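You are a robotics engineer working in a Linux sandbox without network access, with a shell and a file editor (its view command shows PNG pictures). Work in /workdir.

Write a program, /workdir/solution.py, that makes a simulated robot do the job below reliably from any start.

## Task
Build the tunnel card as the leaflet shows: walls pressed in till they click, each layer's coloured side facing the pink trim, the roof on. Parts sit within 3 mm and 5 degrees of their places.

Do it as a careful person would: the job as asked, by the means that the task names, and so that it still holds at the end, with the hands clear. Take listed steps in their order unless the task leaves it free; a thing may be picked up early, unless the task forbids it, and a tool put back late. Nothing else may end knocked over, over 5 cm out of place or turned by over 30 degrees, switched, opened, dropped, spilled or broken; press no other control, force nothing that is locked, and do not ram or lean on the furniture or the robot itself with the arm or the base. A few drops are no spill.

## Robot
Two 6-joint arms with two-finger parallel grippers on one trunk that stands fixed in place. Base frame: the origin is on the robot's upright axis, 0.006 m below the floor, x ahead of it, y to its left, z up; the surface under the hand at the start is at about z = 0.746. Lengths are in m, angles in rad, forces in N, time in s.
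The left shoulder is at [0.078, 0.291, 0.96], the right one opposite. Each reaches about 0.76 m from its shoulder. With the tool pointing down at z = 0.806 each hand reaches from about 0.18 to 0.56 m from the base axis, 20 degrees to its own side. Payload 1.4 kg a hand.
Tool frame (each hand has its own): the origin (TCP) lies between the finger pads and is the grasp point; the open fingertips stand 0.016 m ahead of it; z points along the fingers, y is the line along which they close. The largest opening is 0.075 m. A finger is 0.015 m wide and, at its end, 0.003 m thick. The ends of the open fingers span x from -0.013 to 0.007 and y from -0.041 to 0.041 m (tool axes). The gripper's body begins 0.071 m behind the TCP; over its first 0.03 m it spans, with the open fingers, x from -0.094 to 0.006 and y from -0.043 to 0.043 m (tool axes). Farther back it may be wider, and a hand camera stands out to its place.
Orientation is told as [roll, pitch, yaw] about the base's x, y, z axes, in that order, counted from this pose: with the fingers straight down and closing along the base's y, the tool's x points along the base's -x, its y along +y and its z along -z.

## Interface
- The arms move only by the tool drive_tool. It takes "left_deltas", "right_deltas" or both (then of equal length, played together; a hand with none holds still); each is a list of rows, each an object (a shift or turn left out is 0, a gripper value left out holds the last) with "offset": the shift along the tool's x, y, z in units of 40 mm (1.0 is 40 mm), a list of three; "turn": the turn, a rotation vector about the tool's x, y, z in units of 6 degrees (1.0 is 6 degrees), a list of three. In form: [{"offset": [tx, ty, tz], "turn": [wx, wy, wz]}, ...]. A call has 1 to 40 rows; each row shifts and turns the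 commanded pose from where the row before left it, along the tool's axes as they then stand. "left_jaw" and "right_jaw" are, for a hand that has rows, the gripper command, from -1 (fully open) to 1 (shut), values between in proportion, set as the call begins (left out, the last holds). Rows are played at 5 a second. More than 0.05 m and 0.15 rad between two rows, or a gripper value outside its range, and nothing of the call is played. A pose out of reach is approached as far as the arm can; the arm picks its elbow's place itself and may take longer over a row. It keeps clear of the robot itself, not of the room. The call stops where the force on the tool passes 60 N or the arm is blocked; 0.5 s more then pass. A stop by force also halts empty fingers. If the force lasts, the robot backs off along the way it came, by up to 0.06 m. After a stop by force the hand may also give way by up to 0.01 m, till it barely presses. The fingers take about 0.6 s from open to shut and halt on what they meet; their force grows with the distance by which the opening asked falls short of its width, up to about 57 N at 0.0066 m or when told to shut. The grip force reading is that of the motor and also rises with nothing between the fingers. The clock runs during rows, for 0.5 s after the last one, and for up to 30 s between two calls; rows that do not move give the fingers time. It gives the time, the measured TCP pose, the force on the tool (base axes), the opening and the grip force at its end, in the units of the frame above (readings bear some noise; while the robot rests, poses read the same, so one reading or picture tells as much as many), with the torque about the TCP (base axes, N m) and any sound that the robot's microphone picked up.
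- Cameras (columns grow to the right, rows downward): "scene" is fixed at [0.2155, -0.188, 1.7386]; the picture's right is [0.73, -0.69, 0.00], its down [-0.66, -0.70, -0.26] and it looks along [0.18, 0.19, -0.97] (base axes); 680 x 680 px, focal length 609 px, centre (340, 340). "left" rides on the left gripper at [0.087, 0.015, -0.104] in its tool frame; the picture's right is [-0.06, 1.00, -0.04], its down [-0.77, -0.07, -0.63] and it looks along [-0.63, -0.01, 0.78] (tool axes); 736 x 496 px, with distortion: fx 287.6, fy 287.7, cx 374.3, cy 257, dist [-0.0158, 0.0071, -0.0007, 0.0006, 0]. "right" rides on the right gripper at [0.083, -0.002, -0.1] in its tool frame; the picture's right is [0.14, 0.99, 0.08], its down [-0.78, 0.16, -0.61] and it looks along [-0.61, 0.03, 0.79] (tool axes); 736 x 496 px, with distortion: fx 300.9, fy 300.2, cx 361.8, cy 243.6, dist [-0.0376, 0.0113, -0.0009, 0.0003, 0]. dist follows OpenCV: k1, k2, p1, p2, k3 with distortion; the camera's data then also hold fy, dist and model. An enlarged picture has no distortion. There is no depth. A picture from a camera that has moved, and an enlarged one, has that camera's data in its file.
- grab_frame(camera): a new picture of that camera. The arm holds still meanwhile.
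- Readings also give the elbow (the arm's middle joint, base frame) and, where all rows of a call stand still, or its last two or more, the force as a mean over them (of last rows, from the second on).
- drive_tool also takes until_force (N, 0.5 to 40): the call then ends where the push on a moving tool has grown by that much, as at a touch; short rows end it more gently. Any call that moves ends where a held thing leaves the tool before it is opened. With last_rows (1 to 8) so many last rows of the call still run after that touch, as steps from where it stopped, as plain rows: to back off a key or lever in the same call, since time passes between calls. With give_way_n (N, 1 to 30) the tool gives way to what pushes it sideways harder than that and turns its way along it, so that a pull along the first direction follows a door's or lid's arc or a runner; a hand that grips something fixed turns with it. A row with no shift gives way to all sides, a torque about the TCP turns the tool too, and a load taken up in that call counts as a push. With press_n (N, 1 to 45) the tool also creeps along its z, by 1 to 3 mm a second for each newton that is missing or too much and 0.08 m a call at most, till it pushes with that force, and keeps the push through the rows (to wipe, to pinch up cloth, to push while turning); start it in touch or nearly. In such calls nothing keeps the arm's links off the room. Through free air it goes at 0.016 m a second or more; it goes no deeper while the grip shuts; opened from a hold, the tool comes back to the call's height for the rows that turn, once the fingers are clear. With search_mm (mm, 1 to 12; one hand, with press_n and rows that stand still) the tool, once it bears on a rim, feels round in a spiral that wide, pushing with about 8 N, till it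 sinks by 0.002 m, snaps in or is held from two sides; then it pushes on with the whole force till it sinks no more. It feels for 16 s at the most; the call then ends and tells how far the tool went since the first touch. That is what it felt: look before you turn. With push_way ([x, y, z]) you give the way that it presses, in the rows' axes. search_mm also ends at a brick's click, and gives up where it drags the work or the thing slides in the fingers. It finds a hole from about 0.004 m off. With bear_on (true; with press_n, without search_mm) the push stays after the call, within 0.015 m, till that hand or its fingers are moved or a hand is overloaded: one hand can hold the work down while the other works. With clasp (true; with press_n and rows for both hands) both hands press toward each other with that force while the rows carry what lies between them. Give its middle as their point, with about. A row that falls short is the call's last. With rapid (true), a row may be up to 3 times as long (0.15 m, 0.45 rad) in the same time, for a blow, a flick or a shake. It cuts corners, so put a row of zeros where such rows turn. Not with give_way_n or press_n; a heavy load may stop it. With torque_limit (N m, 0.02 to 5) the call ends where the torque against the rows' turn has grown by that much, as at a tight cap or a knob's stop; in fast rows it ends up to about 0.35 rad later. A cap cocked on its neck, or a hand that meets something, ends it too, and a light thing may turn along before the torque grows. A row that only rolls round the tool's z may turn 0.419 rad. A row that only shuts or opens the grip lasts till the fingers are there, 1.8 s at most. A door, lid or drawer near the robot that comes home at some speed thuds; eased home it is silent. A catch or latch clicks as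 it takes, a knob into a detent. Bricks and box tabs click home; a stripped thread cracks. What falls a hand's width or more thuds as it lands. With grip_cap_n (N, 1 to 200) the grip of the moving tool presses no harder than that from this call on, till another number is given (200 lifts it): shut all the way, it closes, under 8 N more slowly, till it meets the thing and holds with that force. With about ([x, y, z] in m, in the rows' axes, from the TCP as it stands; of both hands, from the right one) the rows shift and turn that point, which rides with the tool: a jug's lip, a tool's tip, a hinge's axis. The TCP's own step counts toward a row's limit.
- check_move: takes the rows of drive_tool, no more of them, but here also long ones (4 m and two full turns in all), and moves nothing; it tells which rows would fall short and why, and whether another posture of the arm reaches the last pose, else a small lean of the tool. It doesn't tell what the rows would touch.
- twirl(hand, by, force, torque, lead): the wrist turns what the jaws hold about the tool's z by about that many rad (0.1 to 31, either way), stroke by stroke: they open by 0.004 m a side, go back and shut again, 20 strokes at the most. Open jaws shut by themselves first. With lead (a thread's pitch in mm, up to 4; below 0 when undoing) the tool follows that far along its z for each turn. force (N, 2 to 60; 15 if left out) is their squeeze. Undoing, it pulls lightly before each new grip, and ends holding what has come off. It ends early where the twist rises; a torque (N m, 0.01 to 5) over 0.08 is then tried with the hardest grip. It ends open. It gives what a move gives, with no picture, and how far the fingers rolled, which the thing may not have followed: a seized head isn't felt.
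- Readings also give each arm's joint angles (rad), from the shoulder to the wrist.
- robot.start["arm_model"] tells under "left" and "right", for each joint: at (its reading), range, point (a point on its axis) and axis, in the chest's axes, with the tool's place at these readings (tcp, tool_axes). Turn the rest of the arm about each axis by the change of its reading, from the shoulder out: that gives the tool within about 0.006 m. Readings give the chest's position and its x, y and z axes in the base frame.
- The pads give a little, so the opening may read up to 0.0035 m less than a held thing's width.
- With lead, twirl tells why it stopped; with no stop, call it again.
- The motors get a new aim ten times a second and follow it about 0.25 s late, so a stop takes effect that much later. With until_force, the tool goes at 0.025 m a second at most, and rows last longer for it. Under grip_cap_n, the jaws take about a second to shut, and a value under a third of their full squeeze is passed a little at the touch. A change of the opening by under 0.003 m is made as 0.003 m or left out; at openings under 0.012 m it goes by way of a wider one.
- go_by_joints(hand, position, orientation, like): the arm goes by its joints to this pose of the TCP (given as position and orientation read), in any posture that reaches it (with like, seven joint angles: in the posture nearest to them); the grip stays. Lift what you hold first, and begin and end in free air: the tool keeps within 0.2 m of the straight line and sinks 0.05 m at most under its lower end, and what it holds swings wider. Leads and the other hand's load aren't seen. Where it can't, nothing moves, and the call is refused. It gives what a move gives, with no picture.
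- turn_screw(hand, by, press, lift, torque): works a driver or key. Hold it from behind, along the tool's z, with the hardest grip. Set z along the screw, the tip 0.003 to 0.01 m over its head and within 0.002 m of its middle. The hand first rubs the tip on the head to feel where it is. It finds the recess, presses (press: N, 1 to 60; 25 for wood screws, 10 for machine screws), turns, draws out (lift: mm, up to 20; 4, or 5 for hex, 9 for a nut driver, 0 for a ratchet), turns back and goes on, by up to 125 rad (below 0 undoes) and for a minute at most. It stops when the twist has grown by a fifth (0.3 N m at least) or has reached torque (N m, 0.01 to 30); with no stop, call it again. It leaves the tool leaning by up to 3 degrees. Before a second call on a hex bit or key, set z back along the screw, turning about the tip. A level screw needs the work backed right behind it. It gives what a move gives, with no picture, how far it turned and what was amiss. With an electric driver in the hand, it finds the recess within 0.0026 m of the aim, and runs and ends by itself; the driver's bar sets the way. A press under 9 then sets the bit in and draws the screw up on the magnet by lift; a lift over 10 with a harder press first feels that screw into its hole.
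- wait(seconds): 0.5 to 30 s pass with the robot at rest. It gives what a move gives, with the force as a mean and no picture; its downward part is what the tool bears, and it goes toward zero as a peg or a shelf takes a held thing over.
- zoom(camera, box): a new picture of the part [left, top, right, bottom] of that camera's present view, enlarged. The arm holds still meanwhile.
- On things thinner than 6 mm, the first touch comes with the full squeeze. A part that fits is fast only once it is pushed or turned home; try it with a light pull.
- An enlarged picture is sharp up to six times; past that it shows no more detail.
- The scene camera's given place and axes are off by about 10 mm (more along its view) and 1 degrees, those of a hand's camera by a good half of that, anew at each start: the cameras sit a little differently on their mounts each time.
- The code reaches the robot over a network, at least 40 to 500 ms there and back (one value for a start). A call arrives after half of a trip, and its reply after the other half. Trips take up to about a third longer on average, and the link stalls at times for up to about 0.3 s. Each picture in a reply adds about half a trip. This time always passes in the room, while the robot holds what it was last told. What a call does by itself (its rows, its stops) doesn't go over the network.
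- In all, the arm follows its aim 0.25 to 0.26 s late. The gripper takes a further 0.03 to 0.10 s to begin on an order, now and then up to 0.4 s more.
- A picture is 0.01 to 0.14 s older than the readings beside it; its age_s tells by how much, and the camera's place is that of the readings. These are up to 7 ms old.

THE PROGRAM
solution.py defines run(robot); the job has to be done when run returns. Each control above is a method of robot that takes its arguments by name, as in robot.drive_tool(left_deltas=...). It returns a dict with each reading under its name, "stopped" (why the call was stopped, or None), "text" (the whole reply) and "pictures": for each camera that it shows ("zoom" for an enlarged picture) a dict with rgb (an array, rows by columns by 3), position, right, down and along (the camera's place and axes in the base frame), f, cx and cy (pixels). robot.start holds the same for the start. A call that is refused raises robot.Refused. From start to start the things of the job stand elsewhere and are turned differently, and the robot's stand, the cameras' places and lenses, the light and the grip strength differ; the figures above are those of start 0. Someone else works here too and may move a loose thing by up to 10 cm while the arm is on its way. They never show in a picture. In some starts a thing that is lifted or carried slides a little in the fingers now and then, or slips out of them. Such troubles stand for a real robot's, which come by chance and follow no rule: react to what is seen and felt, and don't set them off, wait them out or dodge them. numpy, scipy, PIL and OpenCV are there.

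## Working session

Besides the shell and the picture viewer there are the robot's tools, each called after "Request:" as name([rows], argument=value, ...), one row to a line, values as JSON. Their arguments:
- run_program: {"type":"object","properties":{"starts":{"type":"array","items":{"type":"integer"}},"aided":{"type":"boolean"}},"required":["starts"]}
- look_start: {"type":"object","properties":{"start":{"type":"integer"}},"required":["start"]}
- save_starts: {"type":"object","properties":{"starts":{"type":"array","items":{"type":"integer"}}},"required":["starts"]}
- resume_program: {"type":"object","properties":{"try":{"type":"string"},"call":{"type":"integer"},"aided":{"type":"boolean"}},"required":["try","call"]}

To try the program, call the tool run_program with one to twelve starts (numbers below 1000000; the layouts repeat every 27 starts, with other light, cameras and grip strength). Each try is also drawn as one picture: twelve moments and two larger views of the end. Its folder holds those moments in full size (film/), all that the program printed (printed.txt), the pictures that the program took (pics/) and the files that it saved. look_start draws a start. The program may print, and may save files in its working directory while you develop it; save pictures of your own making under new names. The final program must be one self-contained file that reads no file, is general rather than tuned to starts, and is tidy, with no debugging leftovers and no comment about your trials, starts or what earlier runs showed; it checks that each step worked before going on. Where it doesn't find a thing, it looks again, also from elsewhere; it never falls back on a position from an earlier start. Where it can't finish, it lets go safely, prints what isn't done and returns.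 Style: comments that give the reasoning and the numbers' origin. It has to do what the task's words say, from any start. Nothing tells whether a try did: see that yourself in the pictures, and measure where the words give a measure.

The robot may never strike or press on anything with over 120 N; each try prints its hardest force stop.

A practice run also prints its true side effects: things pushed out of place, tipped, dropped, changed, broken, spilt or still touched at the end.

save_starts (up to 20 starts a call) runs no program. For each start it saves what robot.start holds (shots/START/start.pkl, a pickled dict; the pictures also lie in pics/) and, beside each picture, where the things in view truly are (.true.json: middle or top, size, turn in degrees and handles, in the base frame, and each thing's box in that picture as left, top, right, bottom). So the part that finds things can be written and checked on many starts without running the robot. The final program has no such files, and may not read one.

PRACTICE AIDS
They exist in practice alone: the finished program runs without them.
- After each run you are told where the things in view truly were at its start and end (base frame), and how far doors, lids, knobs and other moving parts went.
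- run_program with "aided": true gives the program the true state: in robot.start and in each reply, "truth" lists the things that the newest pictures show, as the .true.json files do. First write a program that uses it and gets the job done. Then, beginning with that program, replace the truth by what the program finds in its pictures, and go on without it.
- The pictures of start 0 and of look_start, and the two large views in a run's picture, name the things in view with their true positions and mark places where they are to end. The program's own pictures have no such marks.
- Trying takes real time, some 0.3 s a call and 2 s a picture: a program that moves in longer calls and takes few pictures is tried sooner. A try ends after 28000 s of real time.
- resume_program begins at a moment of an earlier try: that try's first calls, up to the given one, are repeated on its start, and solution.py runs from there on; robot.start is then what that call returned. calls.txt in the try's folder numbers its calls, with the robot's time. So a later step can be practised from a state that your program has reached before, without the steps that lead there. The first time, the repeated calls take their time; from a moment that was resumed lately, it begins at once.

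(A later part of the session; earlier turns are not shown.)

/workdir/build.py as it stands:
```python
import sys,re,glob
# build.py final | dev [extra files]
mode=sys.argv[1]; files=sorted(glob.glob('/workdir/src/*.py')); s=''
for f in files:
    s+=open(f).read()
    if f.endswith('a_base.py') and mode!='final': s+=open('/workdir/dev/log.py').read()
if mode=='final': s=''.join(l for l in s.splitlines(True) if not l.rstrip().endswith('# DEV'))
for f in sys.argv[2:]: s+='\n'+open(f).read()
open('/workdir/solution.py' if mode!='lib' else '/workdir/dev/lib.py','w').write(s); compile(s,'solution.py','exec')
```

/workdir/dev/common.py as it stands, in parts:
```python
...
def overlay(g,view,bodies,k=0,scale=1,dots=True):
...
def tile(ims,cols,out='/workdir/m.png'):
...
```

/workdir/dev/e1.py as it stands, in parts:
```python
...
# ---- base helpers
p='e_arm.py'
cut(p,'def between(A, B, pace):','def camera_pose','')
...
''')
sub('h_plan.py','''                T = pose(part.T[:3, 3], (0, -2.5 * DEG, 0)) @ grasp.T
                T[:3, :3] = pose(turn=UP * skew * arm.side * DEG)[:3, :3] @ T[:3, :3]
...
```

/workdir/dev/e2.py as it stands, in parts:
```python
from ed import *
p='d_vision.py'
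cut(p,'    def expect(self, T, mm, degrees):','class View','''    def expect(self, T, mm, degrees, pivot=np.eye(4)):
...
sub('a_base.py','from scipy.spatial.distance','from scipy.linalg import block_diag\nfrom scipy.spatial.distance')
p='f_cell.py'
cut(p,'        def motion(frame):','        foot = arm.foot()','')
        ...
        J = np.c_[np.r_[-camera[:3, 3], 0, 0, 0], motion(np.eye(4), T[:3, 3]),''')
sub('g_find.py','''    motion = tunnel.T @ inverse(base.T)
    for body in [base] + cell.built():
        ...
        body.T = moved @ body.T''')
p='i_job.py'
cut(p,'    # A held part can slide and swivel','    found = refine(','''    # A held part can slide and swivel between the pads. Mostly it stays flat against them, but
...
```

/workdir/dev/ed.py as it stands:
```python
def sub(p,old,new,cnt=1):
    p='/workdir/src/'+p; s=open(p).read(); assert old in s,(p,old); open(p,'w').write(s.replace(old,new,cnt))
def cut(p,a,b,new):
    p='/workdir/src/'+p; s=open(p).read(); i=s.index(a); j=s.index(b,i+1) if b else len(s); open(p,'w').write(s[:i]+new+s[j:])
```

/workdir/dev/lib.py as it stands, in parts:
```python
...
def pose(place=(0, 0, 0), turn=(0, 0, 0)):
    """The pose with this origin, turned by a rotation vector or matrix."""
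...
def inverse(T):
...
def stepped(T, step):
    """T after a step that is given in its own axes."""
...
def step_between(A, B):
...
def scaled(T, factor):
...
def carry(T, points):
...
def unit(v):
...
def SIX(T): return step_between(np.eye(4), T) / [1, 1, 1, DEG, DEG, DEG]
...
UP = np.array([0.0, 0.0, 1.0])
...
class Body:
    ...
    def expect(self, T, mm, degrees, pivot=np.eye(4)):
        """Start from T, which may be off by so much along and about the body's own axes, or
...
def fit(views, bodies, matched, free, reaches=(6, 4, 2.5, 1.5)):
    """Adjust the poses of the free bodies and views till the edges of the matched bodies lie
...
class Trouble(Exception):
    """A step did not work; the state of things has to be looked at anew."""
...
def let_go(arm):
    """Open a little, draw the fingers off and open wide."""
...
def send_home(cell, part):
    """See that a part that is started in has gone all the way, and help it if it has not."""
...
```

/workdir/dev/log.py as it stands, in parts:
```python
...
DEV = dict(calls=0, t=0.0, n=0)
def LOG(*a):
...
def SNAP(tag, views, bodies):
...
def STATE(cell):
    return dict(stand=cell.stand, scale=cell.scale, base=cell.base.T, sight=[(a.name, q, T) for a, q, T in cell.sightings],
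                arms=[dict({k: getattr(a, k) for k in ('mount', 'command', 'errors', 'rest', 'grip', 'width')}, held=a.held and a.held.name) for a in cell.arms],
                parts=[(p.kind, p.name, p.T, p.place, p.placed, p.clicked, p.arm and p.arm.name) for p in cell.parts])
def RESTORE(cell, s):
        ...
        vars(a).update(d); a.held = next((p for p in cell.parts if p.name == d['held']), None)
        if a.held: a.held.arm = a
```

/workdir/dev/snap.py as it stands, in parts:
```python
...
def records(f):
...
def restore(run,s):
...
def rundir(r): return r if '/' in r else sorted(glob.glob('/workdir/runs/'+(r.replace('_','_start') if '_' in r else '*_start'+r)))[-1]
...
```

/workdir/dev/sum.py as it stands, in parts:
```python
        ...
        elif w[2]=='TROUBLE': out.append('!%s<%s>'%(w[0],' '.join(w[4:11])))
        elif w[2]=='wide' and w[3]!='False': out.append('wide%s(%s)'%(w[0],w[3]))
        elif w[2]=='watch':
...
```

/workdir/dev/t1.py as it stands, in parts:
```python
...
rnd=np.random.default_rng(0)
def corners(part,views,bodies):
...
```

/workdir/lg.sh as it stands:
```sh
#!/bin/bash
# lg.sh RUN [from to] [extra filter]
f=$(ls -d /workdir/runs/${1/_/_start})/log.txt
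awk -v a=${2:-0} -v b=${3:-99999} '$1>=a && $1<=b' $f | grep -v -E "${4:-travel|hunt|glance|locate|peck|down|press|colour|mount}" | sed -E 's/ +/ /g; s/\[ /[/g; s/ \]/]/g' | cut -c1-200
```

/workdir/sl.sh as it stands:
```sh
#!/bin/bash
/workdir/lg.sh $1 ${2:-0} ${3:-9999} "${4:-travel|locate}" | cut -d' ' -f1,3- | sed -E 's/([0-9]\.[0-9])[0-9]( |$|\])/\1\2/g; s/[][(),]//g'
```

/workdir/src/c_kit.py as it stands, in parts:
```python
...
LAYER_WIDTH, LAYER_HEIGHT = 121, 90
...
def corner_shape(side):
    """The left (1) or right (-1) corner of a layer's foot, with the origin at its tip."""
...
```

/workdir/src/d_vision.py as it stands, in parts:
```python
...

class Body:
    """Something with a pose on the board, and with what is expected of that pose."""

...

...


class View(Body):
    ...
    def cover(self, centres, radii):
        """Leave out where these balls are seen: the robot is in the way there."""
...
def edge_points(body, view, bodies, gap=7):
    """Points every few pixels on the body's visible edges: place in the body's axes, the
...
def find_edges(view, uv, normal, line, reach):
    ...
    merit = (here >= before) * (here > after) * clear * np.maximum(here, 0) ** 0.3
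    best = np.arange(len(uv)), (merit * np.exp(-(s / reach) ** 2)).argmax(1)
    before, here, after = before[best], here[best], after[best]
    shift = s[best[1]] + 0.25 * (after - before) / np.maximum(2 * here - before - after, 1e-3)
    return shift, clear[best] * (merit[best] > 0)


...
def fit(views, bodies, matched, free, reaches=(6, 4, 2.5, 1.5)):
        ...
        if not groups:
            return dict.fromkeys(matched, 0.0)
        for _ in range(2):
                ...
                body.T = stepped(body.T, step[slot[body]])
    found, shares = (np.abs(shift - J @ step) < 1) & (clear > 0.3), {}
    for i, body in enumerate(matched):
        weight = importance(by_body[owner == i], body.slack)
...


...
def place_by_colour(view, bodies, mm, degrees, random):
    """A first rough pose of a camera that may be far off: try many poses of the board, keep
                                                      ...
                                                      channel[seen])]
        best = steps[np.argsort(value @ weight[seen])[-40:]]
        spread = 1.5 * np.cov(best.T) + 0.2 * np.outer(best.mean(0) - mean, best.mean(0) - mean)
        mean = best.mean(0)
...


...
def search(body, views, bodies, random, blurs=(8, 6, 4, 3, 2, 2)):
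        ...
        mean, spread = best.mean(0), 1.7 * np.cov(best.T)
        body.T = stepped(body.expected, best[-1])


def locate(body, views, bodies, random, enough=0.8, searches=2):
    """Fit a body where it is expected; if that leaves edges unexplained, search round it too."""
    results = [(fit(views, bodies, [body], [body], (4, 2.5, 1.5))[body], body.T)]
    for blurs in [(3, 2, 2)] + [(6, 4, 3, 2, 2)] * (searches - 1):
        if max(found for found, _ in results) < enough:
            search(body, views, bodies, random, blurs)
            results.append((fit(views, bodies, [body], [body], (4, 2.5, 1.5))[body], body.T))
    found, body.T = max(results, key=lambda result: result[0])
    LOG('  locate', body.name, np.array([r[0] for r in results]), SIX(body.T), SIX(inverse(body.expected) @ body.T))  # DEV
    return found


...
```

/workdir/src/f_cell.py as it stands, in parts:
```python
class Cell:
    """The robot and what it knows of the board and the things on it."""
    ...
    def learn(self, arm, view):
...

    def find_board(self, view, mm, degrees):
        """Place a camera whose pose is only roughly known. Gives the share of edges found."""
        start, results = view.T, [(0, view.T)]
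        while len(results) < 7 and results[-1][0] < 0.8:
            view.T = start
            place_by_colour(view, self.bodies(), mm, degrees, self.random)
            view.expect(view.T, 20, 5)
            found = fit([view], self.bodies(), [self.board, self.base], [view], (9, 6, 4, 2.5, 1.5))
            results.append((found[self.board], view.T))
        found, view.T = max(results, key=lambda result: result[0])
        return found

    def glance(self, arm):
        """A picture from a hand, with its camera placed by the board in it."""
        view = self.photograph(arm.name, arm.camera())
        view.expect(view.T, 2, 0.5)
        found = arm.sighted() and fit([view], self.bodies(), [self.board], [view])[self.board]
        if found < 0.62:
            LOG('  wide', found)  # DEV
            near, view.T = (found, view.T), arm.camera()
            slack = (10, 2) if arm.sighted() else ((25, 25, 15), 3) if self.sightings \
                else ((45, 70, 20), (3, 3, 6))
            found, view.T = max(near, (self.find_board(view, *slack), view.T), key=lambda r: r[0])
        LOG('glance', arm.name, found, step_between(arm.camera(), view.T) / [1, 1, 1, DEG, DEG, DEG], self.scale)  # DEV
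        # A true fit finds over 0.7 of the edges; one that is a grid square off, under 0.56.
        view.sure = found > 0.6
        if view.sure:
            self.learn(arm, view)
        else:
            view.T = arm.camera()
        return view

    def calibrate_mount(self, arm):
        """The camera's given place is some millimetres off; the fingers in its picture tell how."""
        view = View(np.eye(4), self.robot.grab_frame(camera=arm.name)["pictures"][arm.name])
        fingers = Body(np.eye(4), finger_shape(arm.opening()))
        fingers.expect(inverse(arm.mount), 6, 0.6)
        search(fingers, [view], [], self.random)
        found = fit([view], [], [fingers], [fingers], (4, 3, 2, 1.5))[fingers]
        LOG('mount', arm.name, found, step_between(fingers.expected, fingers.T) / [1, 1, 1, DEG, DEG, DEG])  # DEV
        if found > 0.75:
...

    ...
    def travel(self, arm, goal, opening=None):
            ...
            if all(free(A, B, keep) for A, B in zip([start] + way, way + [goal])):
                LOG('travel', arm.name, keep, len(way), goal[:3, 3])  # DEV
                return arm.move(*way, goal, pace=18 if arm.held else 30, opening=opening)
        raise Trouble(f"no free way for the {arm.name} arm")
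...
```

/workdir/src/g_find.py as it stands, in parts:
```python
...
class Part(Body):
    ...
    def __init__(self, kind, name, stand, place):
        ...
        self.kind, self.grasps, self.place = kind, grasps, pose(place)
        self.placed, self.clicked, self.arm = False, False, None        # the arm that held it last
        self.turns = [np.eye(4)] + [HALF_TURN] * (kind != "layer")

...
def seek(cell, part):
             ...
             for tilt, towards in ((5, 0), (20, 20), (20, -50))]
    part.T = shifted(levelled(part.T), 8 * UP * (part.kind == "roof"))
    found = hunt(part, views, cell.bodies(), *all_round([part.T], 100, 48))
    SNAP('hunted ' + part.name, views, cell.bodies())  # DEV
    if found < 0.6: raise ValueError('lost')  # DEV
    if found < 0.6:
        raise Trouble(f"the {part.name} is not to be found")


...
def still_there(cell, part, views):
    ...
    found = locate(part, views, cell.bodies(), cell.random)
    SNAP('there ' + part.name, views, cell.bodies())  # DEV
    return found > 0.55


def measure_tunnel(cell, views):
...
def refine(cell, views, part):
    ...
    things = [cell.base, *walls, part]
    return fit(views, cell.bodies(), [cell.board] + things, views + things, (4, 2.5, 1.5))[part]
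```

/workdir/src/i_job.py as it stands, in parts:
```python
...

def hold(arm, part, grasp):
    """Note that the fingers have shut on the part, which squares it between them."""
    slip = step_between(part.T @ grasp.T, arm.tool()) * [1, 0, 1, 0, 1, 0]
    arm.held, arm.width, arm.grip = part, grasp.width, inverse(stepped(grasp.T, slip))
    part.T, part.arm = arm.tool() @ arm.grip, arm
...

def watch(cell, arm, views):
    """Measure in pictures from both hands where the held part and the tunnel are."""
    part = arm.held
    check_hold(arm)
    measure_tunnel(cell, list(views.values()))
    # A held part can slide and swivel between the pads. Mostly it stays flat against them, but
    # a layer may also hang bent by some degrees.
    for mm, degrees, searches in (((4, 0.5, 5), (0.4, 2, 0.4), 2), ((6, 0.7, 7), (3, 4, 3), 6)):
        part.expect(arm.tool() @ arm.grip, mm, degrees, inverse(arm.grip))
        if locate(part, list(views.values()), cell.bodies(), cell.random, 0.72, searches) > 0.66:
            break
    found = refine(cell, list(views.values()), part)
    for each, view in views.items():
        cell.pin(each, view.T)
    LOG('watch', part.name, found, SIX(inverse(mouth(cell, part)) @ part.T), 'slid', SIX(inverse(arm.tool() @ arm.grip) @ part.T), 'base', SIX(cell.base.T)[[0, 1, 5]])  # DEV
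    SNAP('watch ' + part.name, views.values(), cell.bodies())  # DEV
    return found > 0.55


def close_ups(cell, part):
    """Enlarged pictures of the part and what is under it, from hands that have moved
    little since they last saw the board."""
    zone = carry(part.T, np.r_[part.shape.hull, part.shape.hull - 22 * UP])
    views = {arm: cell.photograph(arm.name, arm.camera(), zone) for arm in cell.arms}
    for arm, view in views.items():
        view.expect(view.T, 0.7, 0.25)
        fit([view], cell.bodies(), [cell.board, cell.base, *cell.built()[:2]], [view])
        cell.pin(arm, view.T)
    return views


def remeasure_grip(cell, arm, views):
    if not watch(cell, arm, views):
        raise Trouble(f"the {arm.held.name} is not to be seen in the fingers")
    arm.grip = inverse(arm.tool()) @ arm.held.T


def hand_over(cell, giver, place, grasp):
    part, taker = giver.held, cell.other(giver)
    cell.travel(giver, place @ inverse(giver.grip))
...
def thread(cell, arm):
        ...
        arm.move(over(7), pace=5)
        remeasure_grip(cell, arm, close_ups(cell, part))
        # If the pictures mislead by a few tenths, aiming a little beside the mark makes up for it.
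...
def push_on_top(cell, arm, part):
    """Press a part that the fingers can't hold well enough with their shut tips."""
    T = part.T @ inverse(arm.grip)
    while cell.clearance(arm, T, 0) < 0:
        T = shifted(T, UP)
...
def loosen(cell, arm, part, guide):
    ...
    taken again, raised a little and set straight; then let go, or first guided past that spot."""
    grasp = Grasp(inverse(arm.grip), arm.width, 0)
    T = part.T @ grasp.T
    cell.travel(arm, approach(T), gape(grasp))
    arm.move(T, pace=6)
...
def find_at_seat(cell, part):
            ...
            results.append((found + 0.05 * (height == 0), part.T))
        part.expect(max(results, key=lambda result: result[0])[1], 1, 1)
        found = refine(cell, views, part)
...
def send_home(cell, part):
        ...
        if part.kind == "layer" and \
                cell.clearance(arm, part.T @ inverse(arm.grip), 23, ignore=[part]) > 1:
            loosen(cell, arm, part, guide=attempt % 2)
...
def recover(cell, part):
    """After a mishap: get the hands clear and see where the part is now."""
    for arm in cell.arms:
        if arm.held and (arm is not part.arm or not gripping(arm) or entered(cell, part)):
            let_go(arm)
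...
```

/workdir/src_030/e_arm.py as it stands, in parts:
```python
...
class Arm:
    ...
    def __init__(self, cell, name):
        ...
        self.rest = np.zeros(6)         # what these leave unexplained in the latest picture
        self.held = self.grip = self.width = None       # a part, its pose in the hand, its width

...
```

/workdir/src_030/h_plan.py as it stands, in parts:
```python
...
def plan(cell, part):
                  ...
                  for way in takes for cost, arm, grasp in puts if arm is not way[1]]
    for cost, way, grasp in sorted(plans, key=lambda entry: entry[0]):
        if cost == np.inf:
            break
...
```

```bash
cd /workdir/dev && cat > t2.py <<'E'
from t1 import *
run=rundir('031_22'); S=records(run+'/snaps.pkl'); ST=dict(records(run+'/states.pkl')); g0=ST[246]['arms'][1]['grip']; ims=[]
for s in S:
    if s['tag']!='watch pink layer' or s['call']<250: continue
    views,bodies=restore(run,s); st=ST[s['call']-1]; part=[b for b in bodies if 'pink' in b.name][0]
    v=views[1]; part.T=v.T@inverse(scaled(st['arms'][1]['mount'],1/st['scale']))@g0
    h=step_between(bodies[1].T,part.T)[2]-109; cs=corners(part,views,bodies)
    print(s['call'],'h%.0f'%h,*['%.2f %s'%(f,SIX(inverse(c.expected)@c.T)[[0,2,4,5]].round(1)) for c,f in cs])
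    if s['call'] in (260,277,296,312,330,348):
        im=overlay(g,views[0],[c for c,f in cs],-1,1.3); ims.append(im[100:500,170:700])
tile(ims,3)
E
OMP_NUM_THREADS=1 python3 t2.py | sed -E 's/ +/ /g'
```

```text
256 h-7 0.64 [-2. 1.2 10.3 2.4] 0.36 [ 8. -1.4 4.9 1. ]
260 h7 0.80 [ 1.4 -0.4 -4.6 3.2] 0.85 [ 5.8 0. -5.1 0.2]
273 h-7 0.48 [-4.5 0.2 -4.9 2.8] 0.44 [ 4. 0.2 -3.5 -0.2]
277 h11 0.76 [-11.8 -1.6 2.6 -0.3] 0.66 [-3.3 0.2 3. -0.2]
292 h-5 0.44 [9.2 0.2 3.6 4.1] 0.19 [ 0.9 0.5 0.1 -1.3]
296 h13 0.88 [ 2.3 -1.3 -3.3 1.9] 0.78 [ 3.8 -1.2 -3.7 -1.1]
308 h-5 0.35 [-4.5 -0.2 -0.5 0.2] 0.43 [-1.4 -0.1 -2.2 -0.6]
312 h11 0.82 [-3.3 -1.7 1.9 0.6] 0.84 [-2. -1.8 1.3 -0.1]
326 h-4 0.45 [0.9 1. 0.1 2.8] 0.33 [10.8 -0.5 4.5 -1.6]
330 h11 0.67 [ 9.2 -1. -2.7 -0.2] 0.58 [ 7.6 -0.5 3.4 -0.5]
344 h-5 0.43 [-5.9 0. -4.3 1. ] 0.37 [-0. 0. -2.6 -0.1]
348 h10 0.63 [-3.8 0.2 2.1 -0.6] 0.72 [-2.1 -0. 1.8 -0.2]
364 h-0 0.55 [12.7 0. -4.3 1.7] 0.31 [-1.2 0.2 3. -1.4]
368 h15 0.53 [ 3.3 -0.1 -9.6 2. ] 0.46 [ 7.2 -1.4 4.4 2.4]
374 h35 0.61 [ 3. 0. -1.4 2. ] 0.41 [ 1.9 -0. 0.5 -0.1]
379 h28 0.49 [ 2.5 0. -0.2 1.6] 0.49 [ 1.8 -0. 0.2 -0. ]
384 h24 0.60 [ 2.4 -0. -0.4 1.7] 0.71 [ 4.3 0.3 -5.2 -3.5]
388 h13 0.61 [ 0.2 -0. -0.9 2.3] 0.78 [ 3.5 0.1 -3.9 -0.4]
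405 h-1 0.27 [-0.1 -0. -1.1 1.6] 0.46 [ 1.4 -0.1 3.2 -0.1]
409 h14 0.71 [ 3.4 0.2 -4.2 2.6] 0.78 [ 4.4 0.2 -4.4 -0.1]
420 h-2 0.40 [ 2.2 -0. 0.3 -0.6] 0.58 [-2.6 -0.1 -3.3 -0.1]
424 h13 0.58 [-3.3 0. -0. 0.8] 0.61 [-1. 0.1 3.9 0. ]
438 h3 0.51 [ 0. -0. -0.4 -0.4] 0.41 [10.8 -1. 5.9 0. ]
442 h16 0.62 [ 0.3 -0. -1.5 2.1] 0.62 [ 0.8 0.1 -0.3 2.1]
457 h-5 0.56 [ 0.5 -0. 3.1 0.2] 0.60 [-10.8 0.4 1. 0.5]
461 h10 0.67 [ 2.4 0.1 -4. 3.8] 0.73 [ 4.4 0.2 -4.9 -1.2]
473 h-3 0.13 [ 2.2 -0. 0. 0.9] 0.58 [ 0. -0.1 -6.3 -1.5]
477 h16 0.35 [-4.1 0. -0. -0.1] 0.81 [-3.7 0.3 3.5 -0. ]
490 h5 0.54 [-1.1 0. -0. 2.6] 0.48 [ 4.8 0.4 -5.9 -1. ]
494 h17 0.62 [-1.4 0. -0. 3. ] 0.65 [0.2 0.1 0.5 2.3]
506 h5 0.62 [-2.4 -0. -0.1 3.4] 0.65 [ 0.9 -0.1 -0.9 -0. ]
510 h20 0.64 [-1.4 -0. -0.5 3.2] 0.59 [0.2 0.1 0.4 2.5]
521 h1 0.43 [0.9 0. 0.2 0.2] 0.15 [-4.2 -0.1 -1.8 -0. ]
525 h14 0.60 [ 0.7 -0. -0.9 0.6] 0.73 [ 0.5 -0.1 -1. -0.1]
536 h-2 0.60 [ 0.1 -0. -0.5 0.8] 0.71 [ 0.3 -0. -0.9 -0.3]
```

View /workdir/m.png

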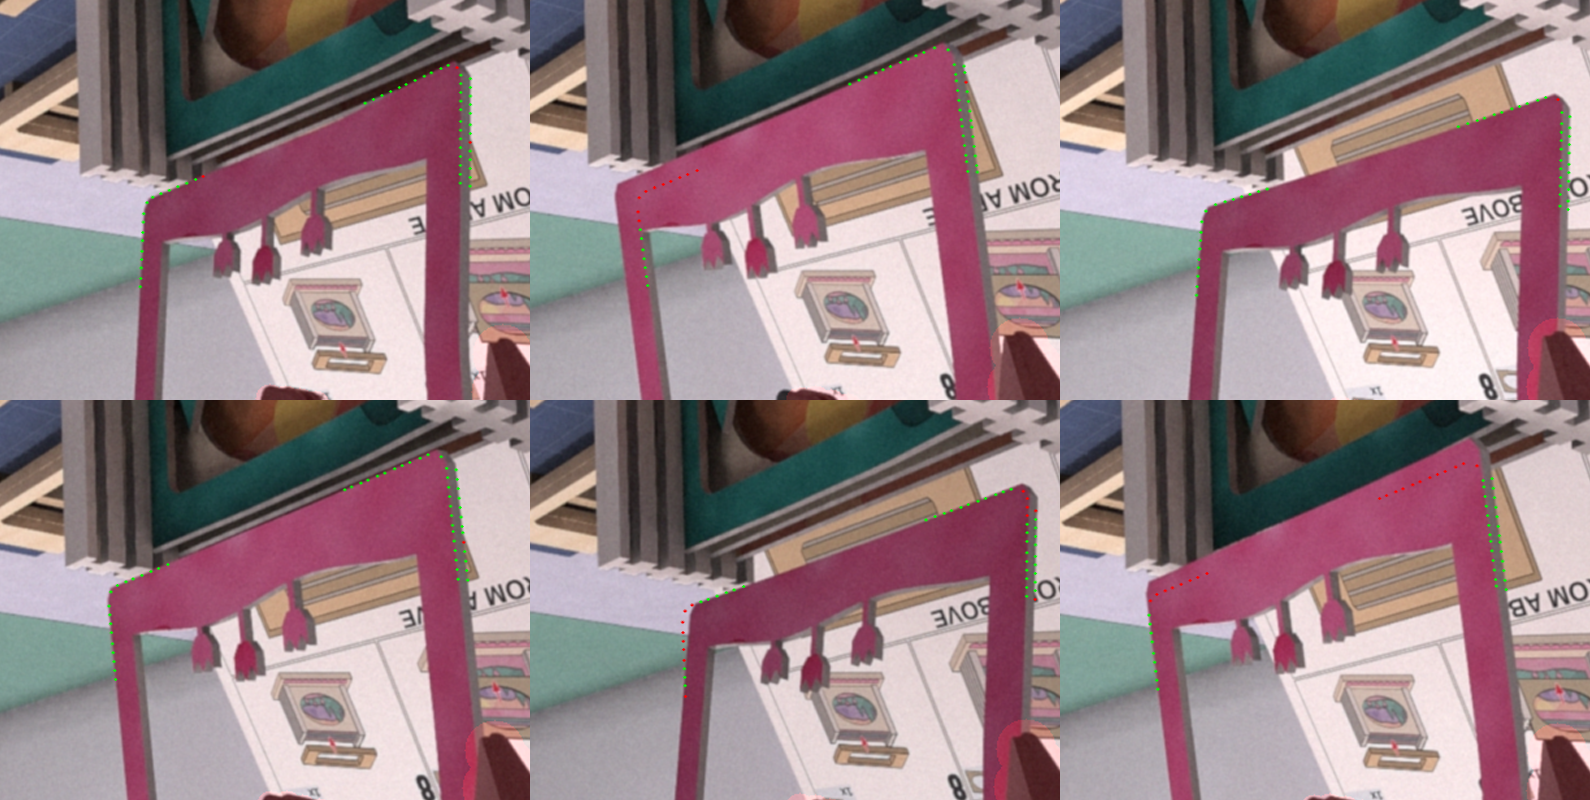

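```bash
cd /workdir/dev && cat > t2.py <<'E'
from t1 import *
run=rundir('031_22'); S=records(run+'/snaps.pkl'); s=S[21]
views,bodies=restore(run,s); v=views[0]; T0=v.T; res=[]
for i in range(14):
    v.expect(stepped(T0,rnd.normal(size=6)*[4,4,4,.012,.012,.012]*(i>0)),6,1.5)
    f=fit([v],bodies,bodies,[v],(9,6,4,2.5,1.5)); res.append((sum(f.values()),v.T))
    print(' '.join('%s %.2f'%(b.name[:3],x) for b,x in f.items() if x>0),SIX(inverse(T0)@v.T).round(1))
v.T=T0; a=overlay(g,v,bodies,-1,1.4)[:260]; v.T=max(res,key=lambda r:r[0])[1]; tile([a,overlay(g,v,bodies,-1,1.4)[:260]],1)
E
OMP_NUM_THREADS=1 python3 t2.py | sed -E 's/ +/ /g'
```

```text
boa 0.29 pur 0.25 tea 0.45 cre 0.31 [-3.7 7.8 0.2 0.2 1.1 -0.3]
boa 0.54 pur 0.10 tea 0.57 cre 0.70 [2.4 5. 4. 0.1 1.3 0.3]
boa 0.31 pur 0.26 tea 0.53 cre 0.15 [-13.2 3.1 -5.9 -0.5 -0.1 0.4]
boa 0.30 pur 0.38 tea 0.49 cre 0.54 [-5.1 5.8 6.3 0.3 3. 0.4]
boa 0.45 pur 0.41 tea 0.49 cre 0.66 [-2.5 6.3 2.6 0.2 2.2 0.2]
boa 0.14 pur 0.41 cre 0.18 [ 2.2 -8.5 -6.2 -1.4 -1.7 0.4]
boa 0.29 pur 0.23 tea 0.58 cre 0.17 [-3.1 -0.1 3.9 0.1 -1. 1.2]
boa 0.60 pur 0.17 tea 0.82 cre 0.82 [8.5 3.8 6.1 0.1 0.2 0.3]
boa 0.61 pur 0.20 tea 0.82 cre 0.82 [8.5 3.8 6.1 0.1 0.1 0.3]
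boa 0.20 pur 0.18 tea 0.62 cre 0.18 [ 0.9 0.5 2.4 -0.1 -3. 0.5]
boa 0.24 pur 0.33 tea 0.10 cre 0.20 [ 6.4 -5.3 4.2 -1.1 -2.1 -2.2]
boa 0.61 pur 0.20 tea 0.82 cre 0.82 [8.5 3.8 6.1 0.1 0.1 0.3]
boa 0.46 pur 0.41 tea 0.72 cre 0.24 [-2.3 -2.1 7.1 -0.7 1.8 1.5]
boa 0.22 pur 0.39 tea 0.41 cre 0.32 [ 2.9 9.7 -2.3 0.5 -1.3 -0.8]
```

View /workdir/m.png

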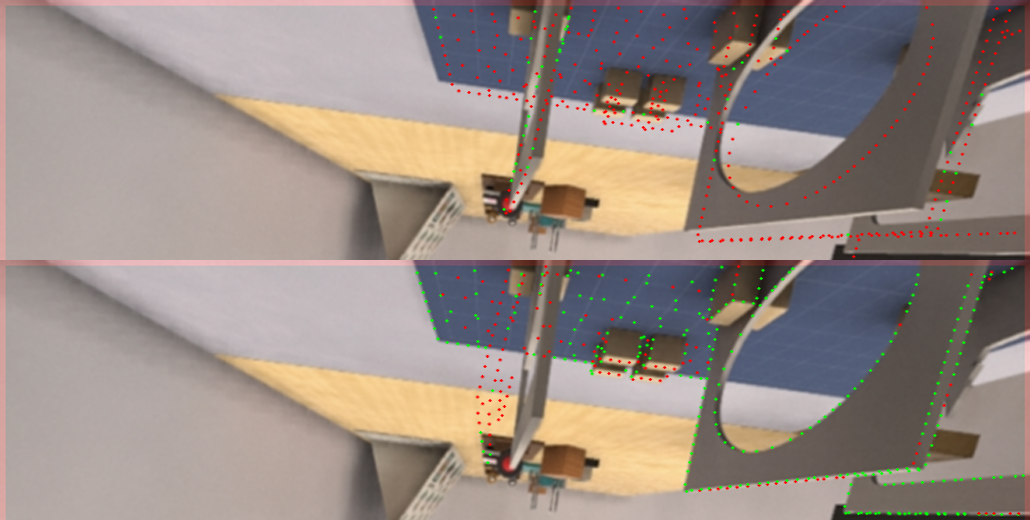

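```bash
cd /workdir/dev && cat > e.py <<'E'
from ed import *
f='f_cell.py'
cut(f,'    def find_board','    def calibrate_mount','''    def find_board(self, view, mm, degrees):
        """Place a camera whose pose is only roughly known. Gives the share of edges found."""
        start, results = view.T, [(0, view.T)]
        while len(results) < 7 and results[-1][0] < 0.8:
            view.T = start
            place_by_colour(view, self.bodies(), mm, degrees, self.random)
            view.expect(view.T, 20, 5)
            found = fit([view], self.bodies(), [self.board, self.base], [view], WIDE)
            results.append((found[self.board], view.T))
        found, view.T = best(results)
        return found

    def find_parts(self, view):
        """The same for a picture that shows little of the board: by all that stands on it."""
        resting = [body for body in self.bodies() if all(body is not arm.held for arm in self.arms)]
        start, results = view.T, [(0, view.T)]
        while len(results) < 40 and results[-1][0] < 0.72:
            step = self.random.normal(size=6) * [5, 5, 5, 0.01, 0.01, 0.01]
            view.expect(stepped(start, step), 8, 1.5)
            results.append((fit([view], self.bodies(), resting, [view], WIDE)["all"], view.T))
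        LOG('  by parts', np.sort([r[0] for r in results])[-8:])  # DEV
        found, view.T = best(results)
        return found

    def glance(self, arm):
        """A picture from a hand, with its camera placed by what is in it. A true fit finds over
        0.65 of the edges; one that is a grid square off, under 0.56."""
        view = self.photograph(arm.name, arm.camera())
        if arm.sighted():
            means = (lambda: fit([view], self.bodies(), [self.board], [view])[self.board],
                     lambda: self.find_board(view, 10, 2), lambda: self.find_parts(view))
        else:
            slack = ((25, 25, 15), 3) if self.sightings else ((45, 70, 20), (3, 3, 6))
            means = (lambda: self.find_board(view, *slack),)
        for place in means:
            view.expect(arm.camera(), 2, 0.5)
            found = place()
            LOG('glance' if found > 0.62 else '  wide', arm.name, found, SIX(inverse(arm.camera()) @ view.T), self.scale)  # DEV
            if found > 0.62:
                view.sure = True
                self.learn(arm, view)
                return view
        view.T = arm.camera()
        return view

''')
sub(f,'''                LOG('travel', arm.name, keep, len(way), goal[:3, 3])  # DEV
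''','''                LOG('travel', arm.name, keep, len(way), goal[:3, 3])  # DEV
''')
f='d_vision.py'
sub(f,'''class Body:''','''WIDE, NARROW = (9, 6, 4, 2.5, 1.5), (4, 2.5, 1.5)       # how far (px) edges are sought, in turn


def best(results):
    return max(results, key=lambda result: result[0])


class Body:''')
sub(f,'return dict.fromkeys(matched, 0.0)','return dict.fromkeys([*matched, "all"], 0.0)')
sub(f,'''    found, shares = (np.abs(shift - J @ step) < 1) & (clear > 0.3), {}
''','''    found = (np.abs(shift - J @ step) < 1) & (clear > 0.3)
    shares = {"all": found[owner >= 0].sum() / ((owner >= 0).sum() + 20)}
''')
sub(f,'[body], [body], (4, 2.5, 1.5))','[body], [body], NARROW)',9)
sub(f,'max(results, key=lambda result: result[0])\n    LOG','best(results)\n    LOG')
sub(f,'found, body.T = max(results, key=lambda result: result[0])','found, body.T = best(results)')
sub(f,'if max(found for found, _ in results) < enough','if best(results)[0] < enough')
s=open('/workdir/src/'+f).read()
s=s.replace('''    best = np.arange(len(uv)), (merit * np.exp(-(s / reach) ** 2)).argmax(1)
    before, here, after = before[best], here[best], after[best]
    shift = s[best[1]] +''','''    peak = np.arange(len(uv)), (merit * np.exp(-(s / reach) ** 2)).argmax(1)
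    before, here, after = before[peak], here[peak], after[peak]
    shift = s[peak[1]] +''').replace('clear[best] * (merit[best] > 0)','clear[peak] * (merit[peak] > 0)')
s=s.replace('best = steps[','good = steps[').replace('best.T','good.T').replace('best.mean','good.mean').replace('best[-1]','good[-1]')
open('/workdir/src/'+f,'w').write(s)
f='g_find.py'
sub(f,'views + things, (4, 2.5, 1.5))','views + things, NARROW)')
sub(f,'''    SNAP('there ' + part.name, views, cell.bodies())  # DEV
    return found > 0.55''','''    SNAP('there ' + part.name, views, cell.bodies())  # DEV
    if found < 0.55:
        part.T = part.expected
    return found >= 0.55''')
sub(f,'''    part.T = shifted(levelled(part.T), 8 * UP * (part.kind == "roof"))
''','''    part.T = shifted(levelled(part.T), 8 * UP * (part.kind == "roof"))
    # Walls and layers look alike, so the edges of the other parts are left out of the pictures.
    known = [body for body in cell.bodies() if body is not part]
    for view in views:
        points = np.vstack([carry(b.T, edge_points(b, view, known, gap=2)[0]) for b in known[1:]])
        view.cover(points, np.full(len(points), 1.5))
''')
sub(f,'''        self.placed, self.clicked, self.arm = False, False, None        # the arm that held it last
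''','''        self.placed, self.clicked, self.setbacks = False, False, 0
        self.arm = None                 # the arm that held it last
''')
f='h_plan.py'
sub(f,'''    for cost, way, grasp in sorted(plans, key=lambda entry: entry[0]):
''','''    # After a setback, chance has a say, so that the same thing is not tried over and over.
    plans.sort(key=lambda entry: entry[0] + part.setbacks * cell.random.normal())
    for cost, way, grasp in plans:
''')
sub('e_arm.py','''        self.held = self.grip = self.width = None       # a part, its pose in the hand, its width''','''        self.held = self.grasp = None   # a part, and how it was meant to be held
        self.grip = None                # its pose in the tool's axes, as last seen''')
f='i_job.py'
sub(f,'arm.held, arm.width, arm.grip = part, grasp.width,','arm.held, arm.grasp, arm.grip = part, grasp,')
sub(f,'''    grasp = Grasp(inverse(arm.grip), arm.width, 0)
    T = part.T @ grasp.T
    cell.travel(arm, approach(T), gape(grasp))''','''    T = part.T @ arm.grasp.T
    cell.travel(arm, approach(T), gape(arm.grasp))''')
sub(f,'''    hold(arm, part, grasp)
    if gripping''','''    hold(arm, part, arm.grasp)
    if gripping''')
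sub(f,'arm.width','arm.grasp.width',9)
sub(f,'    T = part.T @ inverse(arm.grip)\n    while','    T = part.T @ arm.grasp.T\n    while')
sub(f,'part.T @ inverse(arm.grip), 23','part.T @ arm.grasp.T, 23')
sub(f,'max(results, key=lambda result: result[0])[1]','best(results)[1]')
sub(f,'''    """After a mishap: get the hands clear and see where the part is now."""
''','''    """After a mishap: get the hands clear and see where the part is now."""
    part.setbacks += 1
''')
cut(f,'def watch','def close_ups','''def watch(cell, arm, views):
    """Measure in pictures from both hands where the held part and the tunnel are."""
    part, pictures = arm.held, list(views.values())
    check_hold(arm)
    measure_tunnel(cell, pictures)
    # A held part stays flat against the pads, but it can slide and swivel between them.
    hold(arm, part, arm.grasp)
    for mm, degrees, searches in ((4, 2, 2), (7, 4, 5), (14, 10, 10)):
        part.expect(arm.tool() @ arm.grip, (mm, 0.5, mm), (0.5, degrees, 0.5), inverse(arm.grip))
        if locate(part, pictures, cell.bodies(), cell.random, 0.72, searches) > 0.66:
            break
    found = refine(cell, pictures, part)
    for each, view in views.items():
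        cell.pin(each, view.T)
    if part.kind == "layer" and found < 0.88:
        found, part.T = best([(found - 0.08, part.T), find_foot(cell, arm, pictures)])
    LOG('watch', part.name, found, SIX(inverse(mouth(cell, part)) @ part.T), 'slid', SIX(inverse(arm.tool() @ arm.grip) @ part.T), 'base', SIX(cell.base.T)[[0, 1, 5]])  # DEV
    SNAP('watch ' + part.name, pictures, cell.bodies())  # DEV
    return found > 0.58


def find_foot(cell, arm, views):
    """A layer that has buckled stays bent by some degrees, each side by itself. Then its pose is
    taken from the corners of its foot, beginning with the one that both cameras see."""
    flat = arm.tool() @ arm.grip
    others = [body for body in cell.bodies() if body is not arm.held]
    near = 1 if carry(inverse(flat), arm.camera()[:3, 3])[1] > 0 else -1
    shift, tips, shares = np.zeros(3), {}, []
    for side, mm in ((near, (4, 1, 1.5)), (-near, (4, 0.3, 1))):
        corner = Body(flat, corner_shape(side), "corner")
        corner.expect(flat @ pose(shift + (0, side * LAYER_WIDTH / 2, 0)), mm, (0.5, 4, 3))
        shares.append(locate(corner, views, others + [corner], cell.random, 0.82, 8))
        shift = step_between(corner.expected, corner.T)[:3] * [0, 1, 1]
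        tips[side] = carry(inverse(flat), corner.T[:3, 3])
    turn = np.cross((0, 1, 0), unit(tips[1] - tips[-1]))
    return min(shares), flat @ pose((tips[1] + tips[-1]) / 2, turn)


''')
E
python3 e.py; cd ..; python3 - <<'E'
p='dev/log.py'; s=open(p).read()
s=s.replace("'grip', 'width')}, held=","'grip')}, grasp=a.grasp and tuple(a.grasp), held=")
s=s.replace("        if a.held: a.held.arm = a\n","        if a.held: a.held.arm = a\n        a.grasp = Grasp(*d['grasp']) if d.get('grasp') else Grasp(inverse(a.grip), d['width'], 0) if d.get('width') else None\n")
open(p,'w').write(s)
p='dev/sum.py'; s=open(p).read()
s=s.replace("elif w[2]=='wide' and w[3]!='False': out.append('wide%s(%s)'%(w[0],w[3]))","elif w[2]=='wide': out.append('wide%s(%s)'%(w[0],w[4]))")
open(p,'w').write(s)
E
cd dev; cat > t2.py <<'E'
from t1 import *
lib.LOG=print
run=rundir('031_22'); S=records(run+'/snaps.pkl'); s=S[21]
views,bodies=restore(run,s); v=views[0]; T0=v.T
[b for b in bodies if 'purple' in b.name][0].T=pose((90,190,0))
class C: arms=[]; random=rnd; bodies=lambda s:bodies
for i in range(4):
    v.T=T0; t=time.time(); print(Cell.find_parts(C(),v),SIX(inverse(T0)@v.T),time.time()-t)
E
OMP_NUM_THREADS=1 python3 t2.py; cat > x1.py <<'E'
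def trial(cell):
    arm = cell.arms[1]; part = arm.held
    arm.move(shifted(arm.tool(), 15 * UP), pace=5, nudge=True)
    install(cell, part)
E
python3 resume.py 031_22 256 x1.py
```

```text
  by parts [0.   0.28 0.75]
0.7539267015706806 [8.06 3.6  5.77 0.06 0.18 0.37] 0.2337632179260254
  by parts [0.   0.16 0.21 0.27 0.58 0.59 0.76]
0.756544502617801 [8.06 3.61 5.78 0.06 0.18 0.37] 0.7040073871612549
  by parts [0.   0.2  0.23 0.65 0.75]
0.7539267015706806 [8.06 3.6  5.77 0.05 0.18 0.37] 0.469066858291626
  by parts [0.41 0.48 0.57 0.59 0.59 0.59 0.6  0.76]
0.7591623036649214 [8.06 3.63 5.79 0.06 0.18 0.37] 1.9650416374206543
```

Request:
resume_program(try="runs/031_start22", call=256, aided=true)

```text
start 22: the program ran to its end; ended at 449 s after 5 calls; force stops 0; side effects: tunnel tulip is still touched; picture: runs/033_start22/film.png
truly, at the start (base frame, m): orange sky layer middle [0.411, -0.312, 0.788], turned -90.0 degrees; purple hill layer middle [0.576, 0.062, 0.781], turned -90.0 degrees; teal tree layer middle [0.404, 0.061, 0.783], turned -90.0 degrees; pink tulip layer middle [0.495, -0.312, 0.787], turned -90.0 degrees; cream window layer middle [0.487, 0.061, 0.789], turned -90.0 degrees; tunnel card roof middle [0.583, -0.341, 0.758], turned -90.0 degrees; white grooved wall middle [0.507, 0.184, 0.796], turned 90.0 degrees; white grooved wall middle [0.451, -0.435, 0.796], turned 90.0 degrees; tunnel card base middle [0.491, -0.125, 0.75], turned -90.0 degrees; blue project board middle [0.489, -0.125, 0.749], turned -90.0 degrees
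truly, at the end (base frame, m): orange sky layer middle [0.519, -0.126, 0.8], turned -90.0 degrees; purple hill layer middle [0.576, 0.062, 0.781], turned -90.0 degrees; teal tree layer middle [0.502, -0.126, 0.795], turned -90.0 degrees; pink tulip layer middle [0.489, -0.128, 0.924], turned -90.0 degrees; cream window layer middle [0.51, -0.127, 0.801], turned -90.0 degrees; tunnel card roof middle [0.583, -0.341, 0.758], turned -90.0 degrees; white grooved wall middle [0.5, -0.065, 0.8], turned 90.0 degrees; white grooved wall middle [0.5, -0.188, 0.8], turned 90.0 degrees; tunnel card base middle [0.492, -0.127, 0.75], turned -90.0 degrees; blue project board middle [0.489, -0.125, 0.749], turned -90.0 degrees; tunnel card leaflet middle [0.764, -0.191, 0.869], turned -93.0 degrees
ver: view, arm: cell.glance(arm)})
    ~~~~~~~~~~~~~~^^^^^^^^^^^^^^^^^^^^^^^^^^^^^^^^^^^^^^^^^^^^^^^^^^^^
  File "solution.py", line 1440, in remeasure_grip
    raise Trouble(f"the {arm.held.name} is not to be seen in the fingers")
<run_path>.Trouble: the pink layer is not to be seen in the fingers
```

```bash
cd /workdir; ./sl.sh 033_22 0 999 "travel|peck|glance|locate (pink|tunnel)" | cut -c1-130 | head -50
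```

```text
261 locate corner 0.3 0.6 0.5 0.3 0.5 0.3 0.6 0.5 0.3 3.8 -62.1 139.9 0.3 -4.5 -2.1 5.0 -0.6 0.1 0.0 -4.1 -1.7
261 locate corner 0.5 0.5 0.5 0.5 0.4 0.5 0.4 0.5 0.5 0.8 58.8 140.5 0.2 0.5 -0.6 1.2 0. -0.0 -0.0 1.0 -0.2
261 watch pink layer 0.555 0.7 -0.4 31.2 0.2 -0.4 1.7 slid 3.1 -0.6 0.1 -0. 0. 1.8 base 1.3 -1.0 -0.3
261 Traceback most recent call last:
```

```bash
cd /workdir/dev && cat > e.py <<'E'
from ed import *
f='i_job.py'
cut(f,'def remeasure_grip','def hand_over','''def remeasure_grip(cell, arm, glances=None):
    if not (glances and watch(cell, arm, glances) or watch(cell, arm, close_ups(cell, arm.held))):
        raise Trouble(f"the {arm.held.name} is not to be seen in the fingers")
    arm.grip = inverse(arm.tool()) @ arm.held.T


''')
sub(f,'remeasure_grip(cell, arm, close_ups(cell, part))','remeasure_grip(cell, arm)')
E
python3 e.py; python3 resume.py 031_22 256 x1.py
```

```text
(no output)
```

Request:
resume_program(try="runs/031_start22", call=256, aided=true)

```text
start 22: the program ran to its end; ended at 482 s after 25 calls; force stops 0; side effects: none; picture: runs/034_start22/film.png
truly, at the start (base frame, m): orange sky layer middle [0.411, -0.312, 0.788], turned -90.0 degrees; purple hill layer middle [0.576, 0.062, 0.781], turned -90.0 degrees; teal tree layer middle [0.404, 0.061, 0.783], turned -90.0 degrees; pink tulip layer middle [0.495, -0.312, 0.787], turned -90.0 degrees; cream window layer middle [0.487, 0.061, 0.789], turned -90.0 degrees; tunnel card roof middle [0.583, -0.341, 0.758], turned -90.0 degrees; white grooved wall middle [0.507, 0.184, 0.796], turned 90.0 degrees; white grooved wall middle [0.451, -0.435, 0.796], turned 90.0 degrees; tunnel card base middle [0.491, -0.125, 0.75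], turned -90.0 degrees; blue project board middle [0.489, -0.125, 0.749], turned -90.0 degrees
truly, at the end (base frame, m): orange sky layer middle [0.519, -0.126, 0.8], turned -90.0 degrees; purple hill layer middle [0.576, 0.062, 0.781], turned -90.0 degrees; teal tree layer middle [0.502, -0.126, 0.795], turned -90.0 degrees; pink tulip layer middle [0.491, -0.126, 0.799], turned -90.0 degrees; cream window layer middle [0.51, -0.127, 0.801], turned -90.0 degrees; tunnel card roof middle [0.583, -0.341, 0.758], turned -90.0 degrees; white grooved wall middle [0.5, -0.065, 0.8], turned 90.0 degrees; white grooved wall middle [0.5, -0.188, 0.8], turned 90.0 degrees; tunnel card base middle [0.492, -0.127, 0.75], turned -90.0 degrees; blue project board middle [0.489, -0.125, 0.749], turned -90.0 degrees; tunnel card leaflet middle [0.764, -0.191, 0.869], turned -93.0 degrees
```

```bash
cd /workdir; ./sl.sh 034_22 0 999 "travel|peck|glance|locate (pink|tunnel)" | cut -c1-130 | head -50
```

```text
261 locate corner 0.3 0.3 0.3 0.5 0.6 0.3 0.6 0.2 0.2 3.9 -61.9 139.4 0.3 -4.7 -2.2 5.0 -0.6 0.1 0.0 -4.2 -1.8
261 locate corner 0.4 0.4 0.4 0.4 0.4 0.4 0.4 0.4 0.4 0.9 59.0 140.0 0.2 -0.0 -0.6 1.2 0.0 0.0 -0.0 0.4 -0.2
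261 watch pink layer 0.449 0.8 -0.3 30.7 0.3 -0.4 1.7 slid 3.1 -0.6 0.1 0.0 0. 1.8 base 1.3 -1. -0.3
263 locate corner 0.2 0.7 0.8 4.7 -62.4 139.1 0.2 -5.5 -1.0 5.4 -0.3 -0.2 -0.0 -5.1 -0.6
263 locate corner 0.8 0.9 58.5 139.5 0.2 -5.4 5.5 0.8 0. -0.2 -0.0 -5.0 5.9
263 watch pink layer 0.8 1.0 -0.8 30.3 0.2 -0.3 2.1 slid 3.1 -0.3 -0.3 -0.1 0. 2.1 base 1.5 -1.2 -0.3
266 locate corner 0.2 0.8 -2.0 -63.0 116.4 0.0 -4.6 -2.3 5.7 -1.2 -0.4 0.0 -5.1 0.2
266 locate corner 0.7 0.7 0.7 0.7 0.7 0.7 0.7 0.7 0.7 -1.0 58.0 116.1 0.1 -4.2 -1.8 1.3 0. -0.6 0.0 -4.8 0.7
266 watch pink layer 0.785 -3.3 -1.3 7.3 -0.1 0.5 -0.1 slid 3.5 -1.2 -0.7 -0.2 -0. 2.0 base 1.4 -0.9 -0.3
275 locate corner 0.2 0.8 0.8 0.8 0.8 0.8 0.8 0.8 0.8 1.4 -61.8 102.7 -0.0 -4.9 -1.4 6.7 0.3 0.2 0.0 -4.8 1.0
275 locate corner 0.6 0.7 0.7 0.7 0.8 0.8 0.7 0.8 0.7 2.5 59.3 102.8 -0.0 -5.1 0.7 2.6 0.1 0.1 0.0 -5.1 3.2
275 watch pink layer 0.801 0.2 -0.1 -6.1 0.0 -0.0 -0.2 slid 4.7 0.4 0.2 0.0 0. 1.9 base 1.3 -0.9 -0.3
275 IN pink layer 0
281 scan 0.9 0.9 0.7 0.7 0.6 0.4 0.4 0.4 0.4 0.4 0.4 0.5 0.4
281 PLACED pink layer 0.961 -0.1 0.0 -0.1 0.1 0.4 0.0 base 1.2 -1.1 -0.2
```

```bash
cd /workdir/dev && cat > x1.py <<'E'
def trial(cell):
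    part = next(p for p in cell.parts if not p.placed)
    part.arm = arm = min(cell.arms, key=lambda a: np.linalg.norm(a.tool()[:3, 3] - carry(part.T, 80 * UP)))
    arm.grasp = min(part.grasps, key=lambda g: np.linalg.norm(SIX(arm.grip @ g.T)))
    if arm.held: let_go(arm)
    send_home(cell, part)
E
python3 resume.py 028_17 218 x1.py
```

```text
(no output)
```

Request:
resume_program(try="runs/028_start17", call=218, aided=true)

```text
start 17: the program ran to its end; ended at 399 s after 70 calls; force stops 0; side effects: none; picture: runs/035_start17/film.png
truly, at the start (base frame, m): orange sky layer middle [0.329, -0.18, 0.785], turned -93.0 degrees; purple hill layer middle [0.507, 0.168, 0.778], turned -93.0 degrees; teal tree layer middle [0.344, 0.176, 0.781], turned -93.0 degrees; pink tulip layer middle [0.409, -0.184, 0.784], turned -93.0 degrees; cream window layer middle [0.422, 0.172, 0.786], turned -93.0 degrees; tunnel card roof middle [0.493, -0.241, 0.756], turned 72.0 degrees; white grooved wall middle [0.448, 0.288, 0.792], turned 87.0 degrees; white grooved wall middle [0.361, -0.299, 0.792], turned 87.0 degrees; tunnel card base middle [0.416, -0.006, 0.749], turned -93.0 degrees; blue project board middle [0.414, -0.006, 0.748], turned -93.0 degrees; tunnel card leaflet middle [0.676, 0.045, 0.868], turned -94.0 degrees
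truly, at the end (base frame, m): orange sky layer middle [0.435, -0.008, 0.796], turned -93.0 degrees; purple hill layer middle [0.426, -0.008, 0.789], turned -93.0 degrees; teal tree layer middle [0.344, 0.176, 0.781], turned -93.0 degrees; pink tulip layer middle [0.409, -0.184, 0.784], turned -93.0 degrees; cream window layer middle [0.422, 0.172, 0.786], turned -93.0 degrees; tunnel card roof middle [0.493, -0.241, 0.756], turned 72.0 degrees; white grooved wall middle [0.42, 0.052, 0.797], turned 88.0 degrees; white grooved wall middle [0.414, -0.066, 0.797], turned 86.0 degrees; tunnel card base middle [0.409, -0.007, 0.749], turned -93.0 degrees; blue project board middle [0.414, -0.006, 0.748], turned -93.0 degrees; tunnel card leaflet middle [0.676, 0.045, 0.868], turned -94.0 degrees
```

```bash
cd /workdir; ./sl.sh 035_17 0 999 "travel|glance|locate|scan" | cut -c1-90 | head -60; cd dev; python3 resume.py 018_0 210 x1.py
```

```text
222 PLACED purple layer 0.951 -0.4 0.2 78.0 -0.9 2.8 -0.3 base -6.9 -1. 0.2
230 LOOSEN purple layer -1.0 -0.2 83.3 -0.1 0.5 -0.4
236 PLACED purple layer 0.919 0.0 -0.2 77.0 -0.1 3.2 -0.8 base -6.9 -1.0 0.2
243 peck 2.0 -0.9 0.4 2.0 0.1 0.2 0.2 5.5 -4.3 1.0
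244 peck 2.0 -0.4 0.3 0.3 -0.0 -0.0 -0. 6.8 -4.4 1.2
245 peck 0.4 0.4 -0.3 -0.4 -0.1 -0.1 0.0 5.9 -5.2 1.2
246 peck -1.2 0.5 -0.2 -1.1 -0.1 -0.2 -0.0 7.4 -6.4 2.7
247 peck -2.8 0.7 -0.1 -1.5 -0.1 -0.2 -0.0 2.9 -2.1 2.8
248 peck -4.4 0.3 -0.0 -2.0 -0.2 -0.3 0.0 5.6 -5.1 4.6
249 peck -6.0 2.1 -0.6 -2.2 0. -0.6 -0. -5.8 4.3 1.8
250 LOOSEN purple layer 2.2 0.3 75.2 0.2 -0.5 0.3
256 PLACED purple layer 0.903 -0.5 -0.0 76.3 0.3 2.3 -0.1 base -6.7 -1.0 0.2
261 LOOSEN purple layer -0.1 -1.6 80.2 0.0 0.0 0.2
267 PLACED purple layer 0.896 -0.2 -0.6 77.0 -0.4 3.2 -0.4 base -6.7 -1.0 0.2
273 peck 2.1 -0.7 0.3 2.1 0.0 0.2 0.0 6.2 -4.7 1.3
274 peck 2.0 0.0 0.0 1.9 0.1 -0.1 -0.0 6.7 -4.8 0.9
275 peck 0.4 0.4 0.8 0.3 0.1 -0.3 0.1 6.3 -5.1 0.9
276 peck -1.2 1.8 0.4 -0.0 -0.1 -0.4 0.1 7.7 -5.7 1.5
277 peck -2.8 1.1 0.2 -0.9 -0.2 -0.4 0.0 4.1 -3.3 4.1
278 peck -4.4 1.6 0.7 -1.3 -0.2 -0.4 0.2 4.6 -3.7 2.9
279 peck -6.0 1.1 -0.5 -1.9 0.0 -0.2 0.1 -4.9 4.3 0.0
280 LOOSEN purple layer 1.2 -0.5 75.4 -0.4 -0.2 0.1
288 PLACED purple layer 0.813 0.0 0.0 -0.1 -0.0 -0.1 -0.0 base -6.7 -1.0 0.2
```

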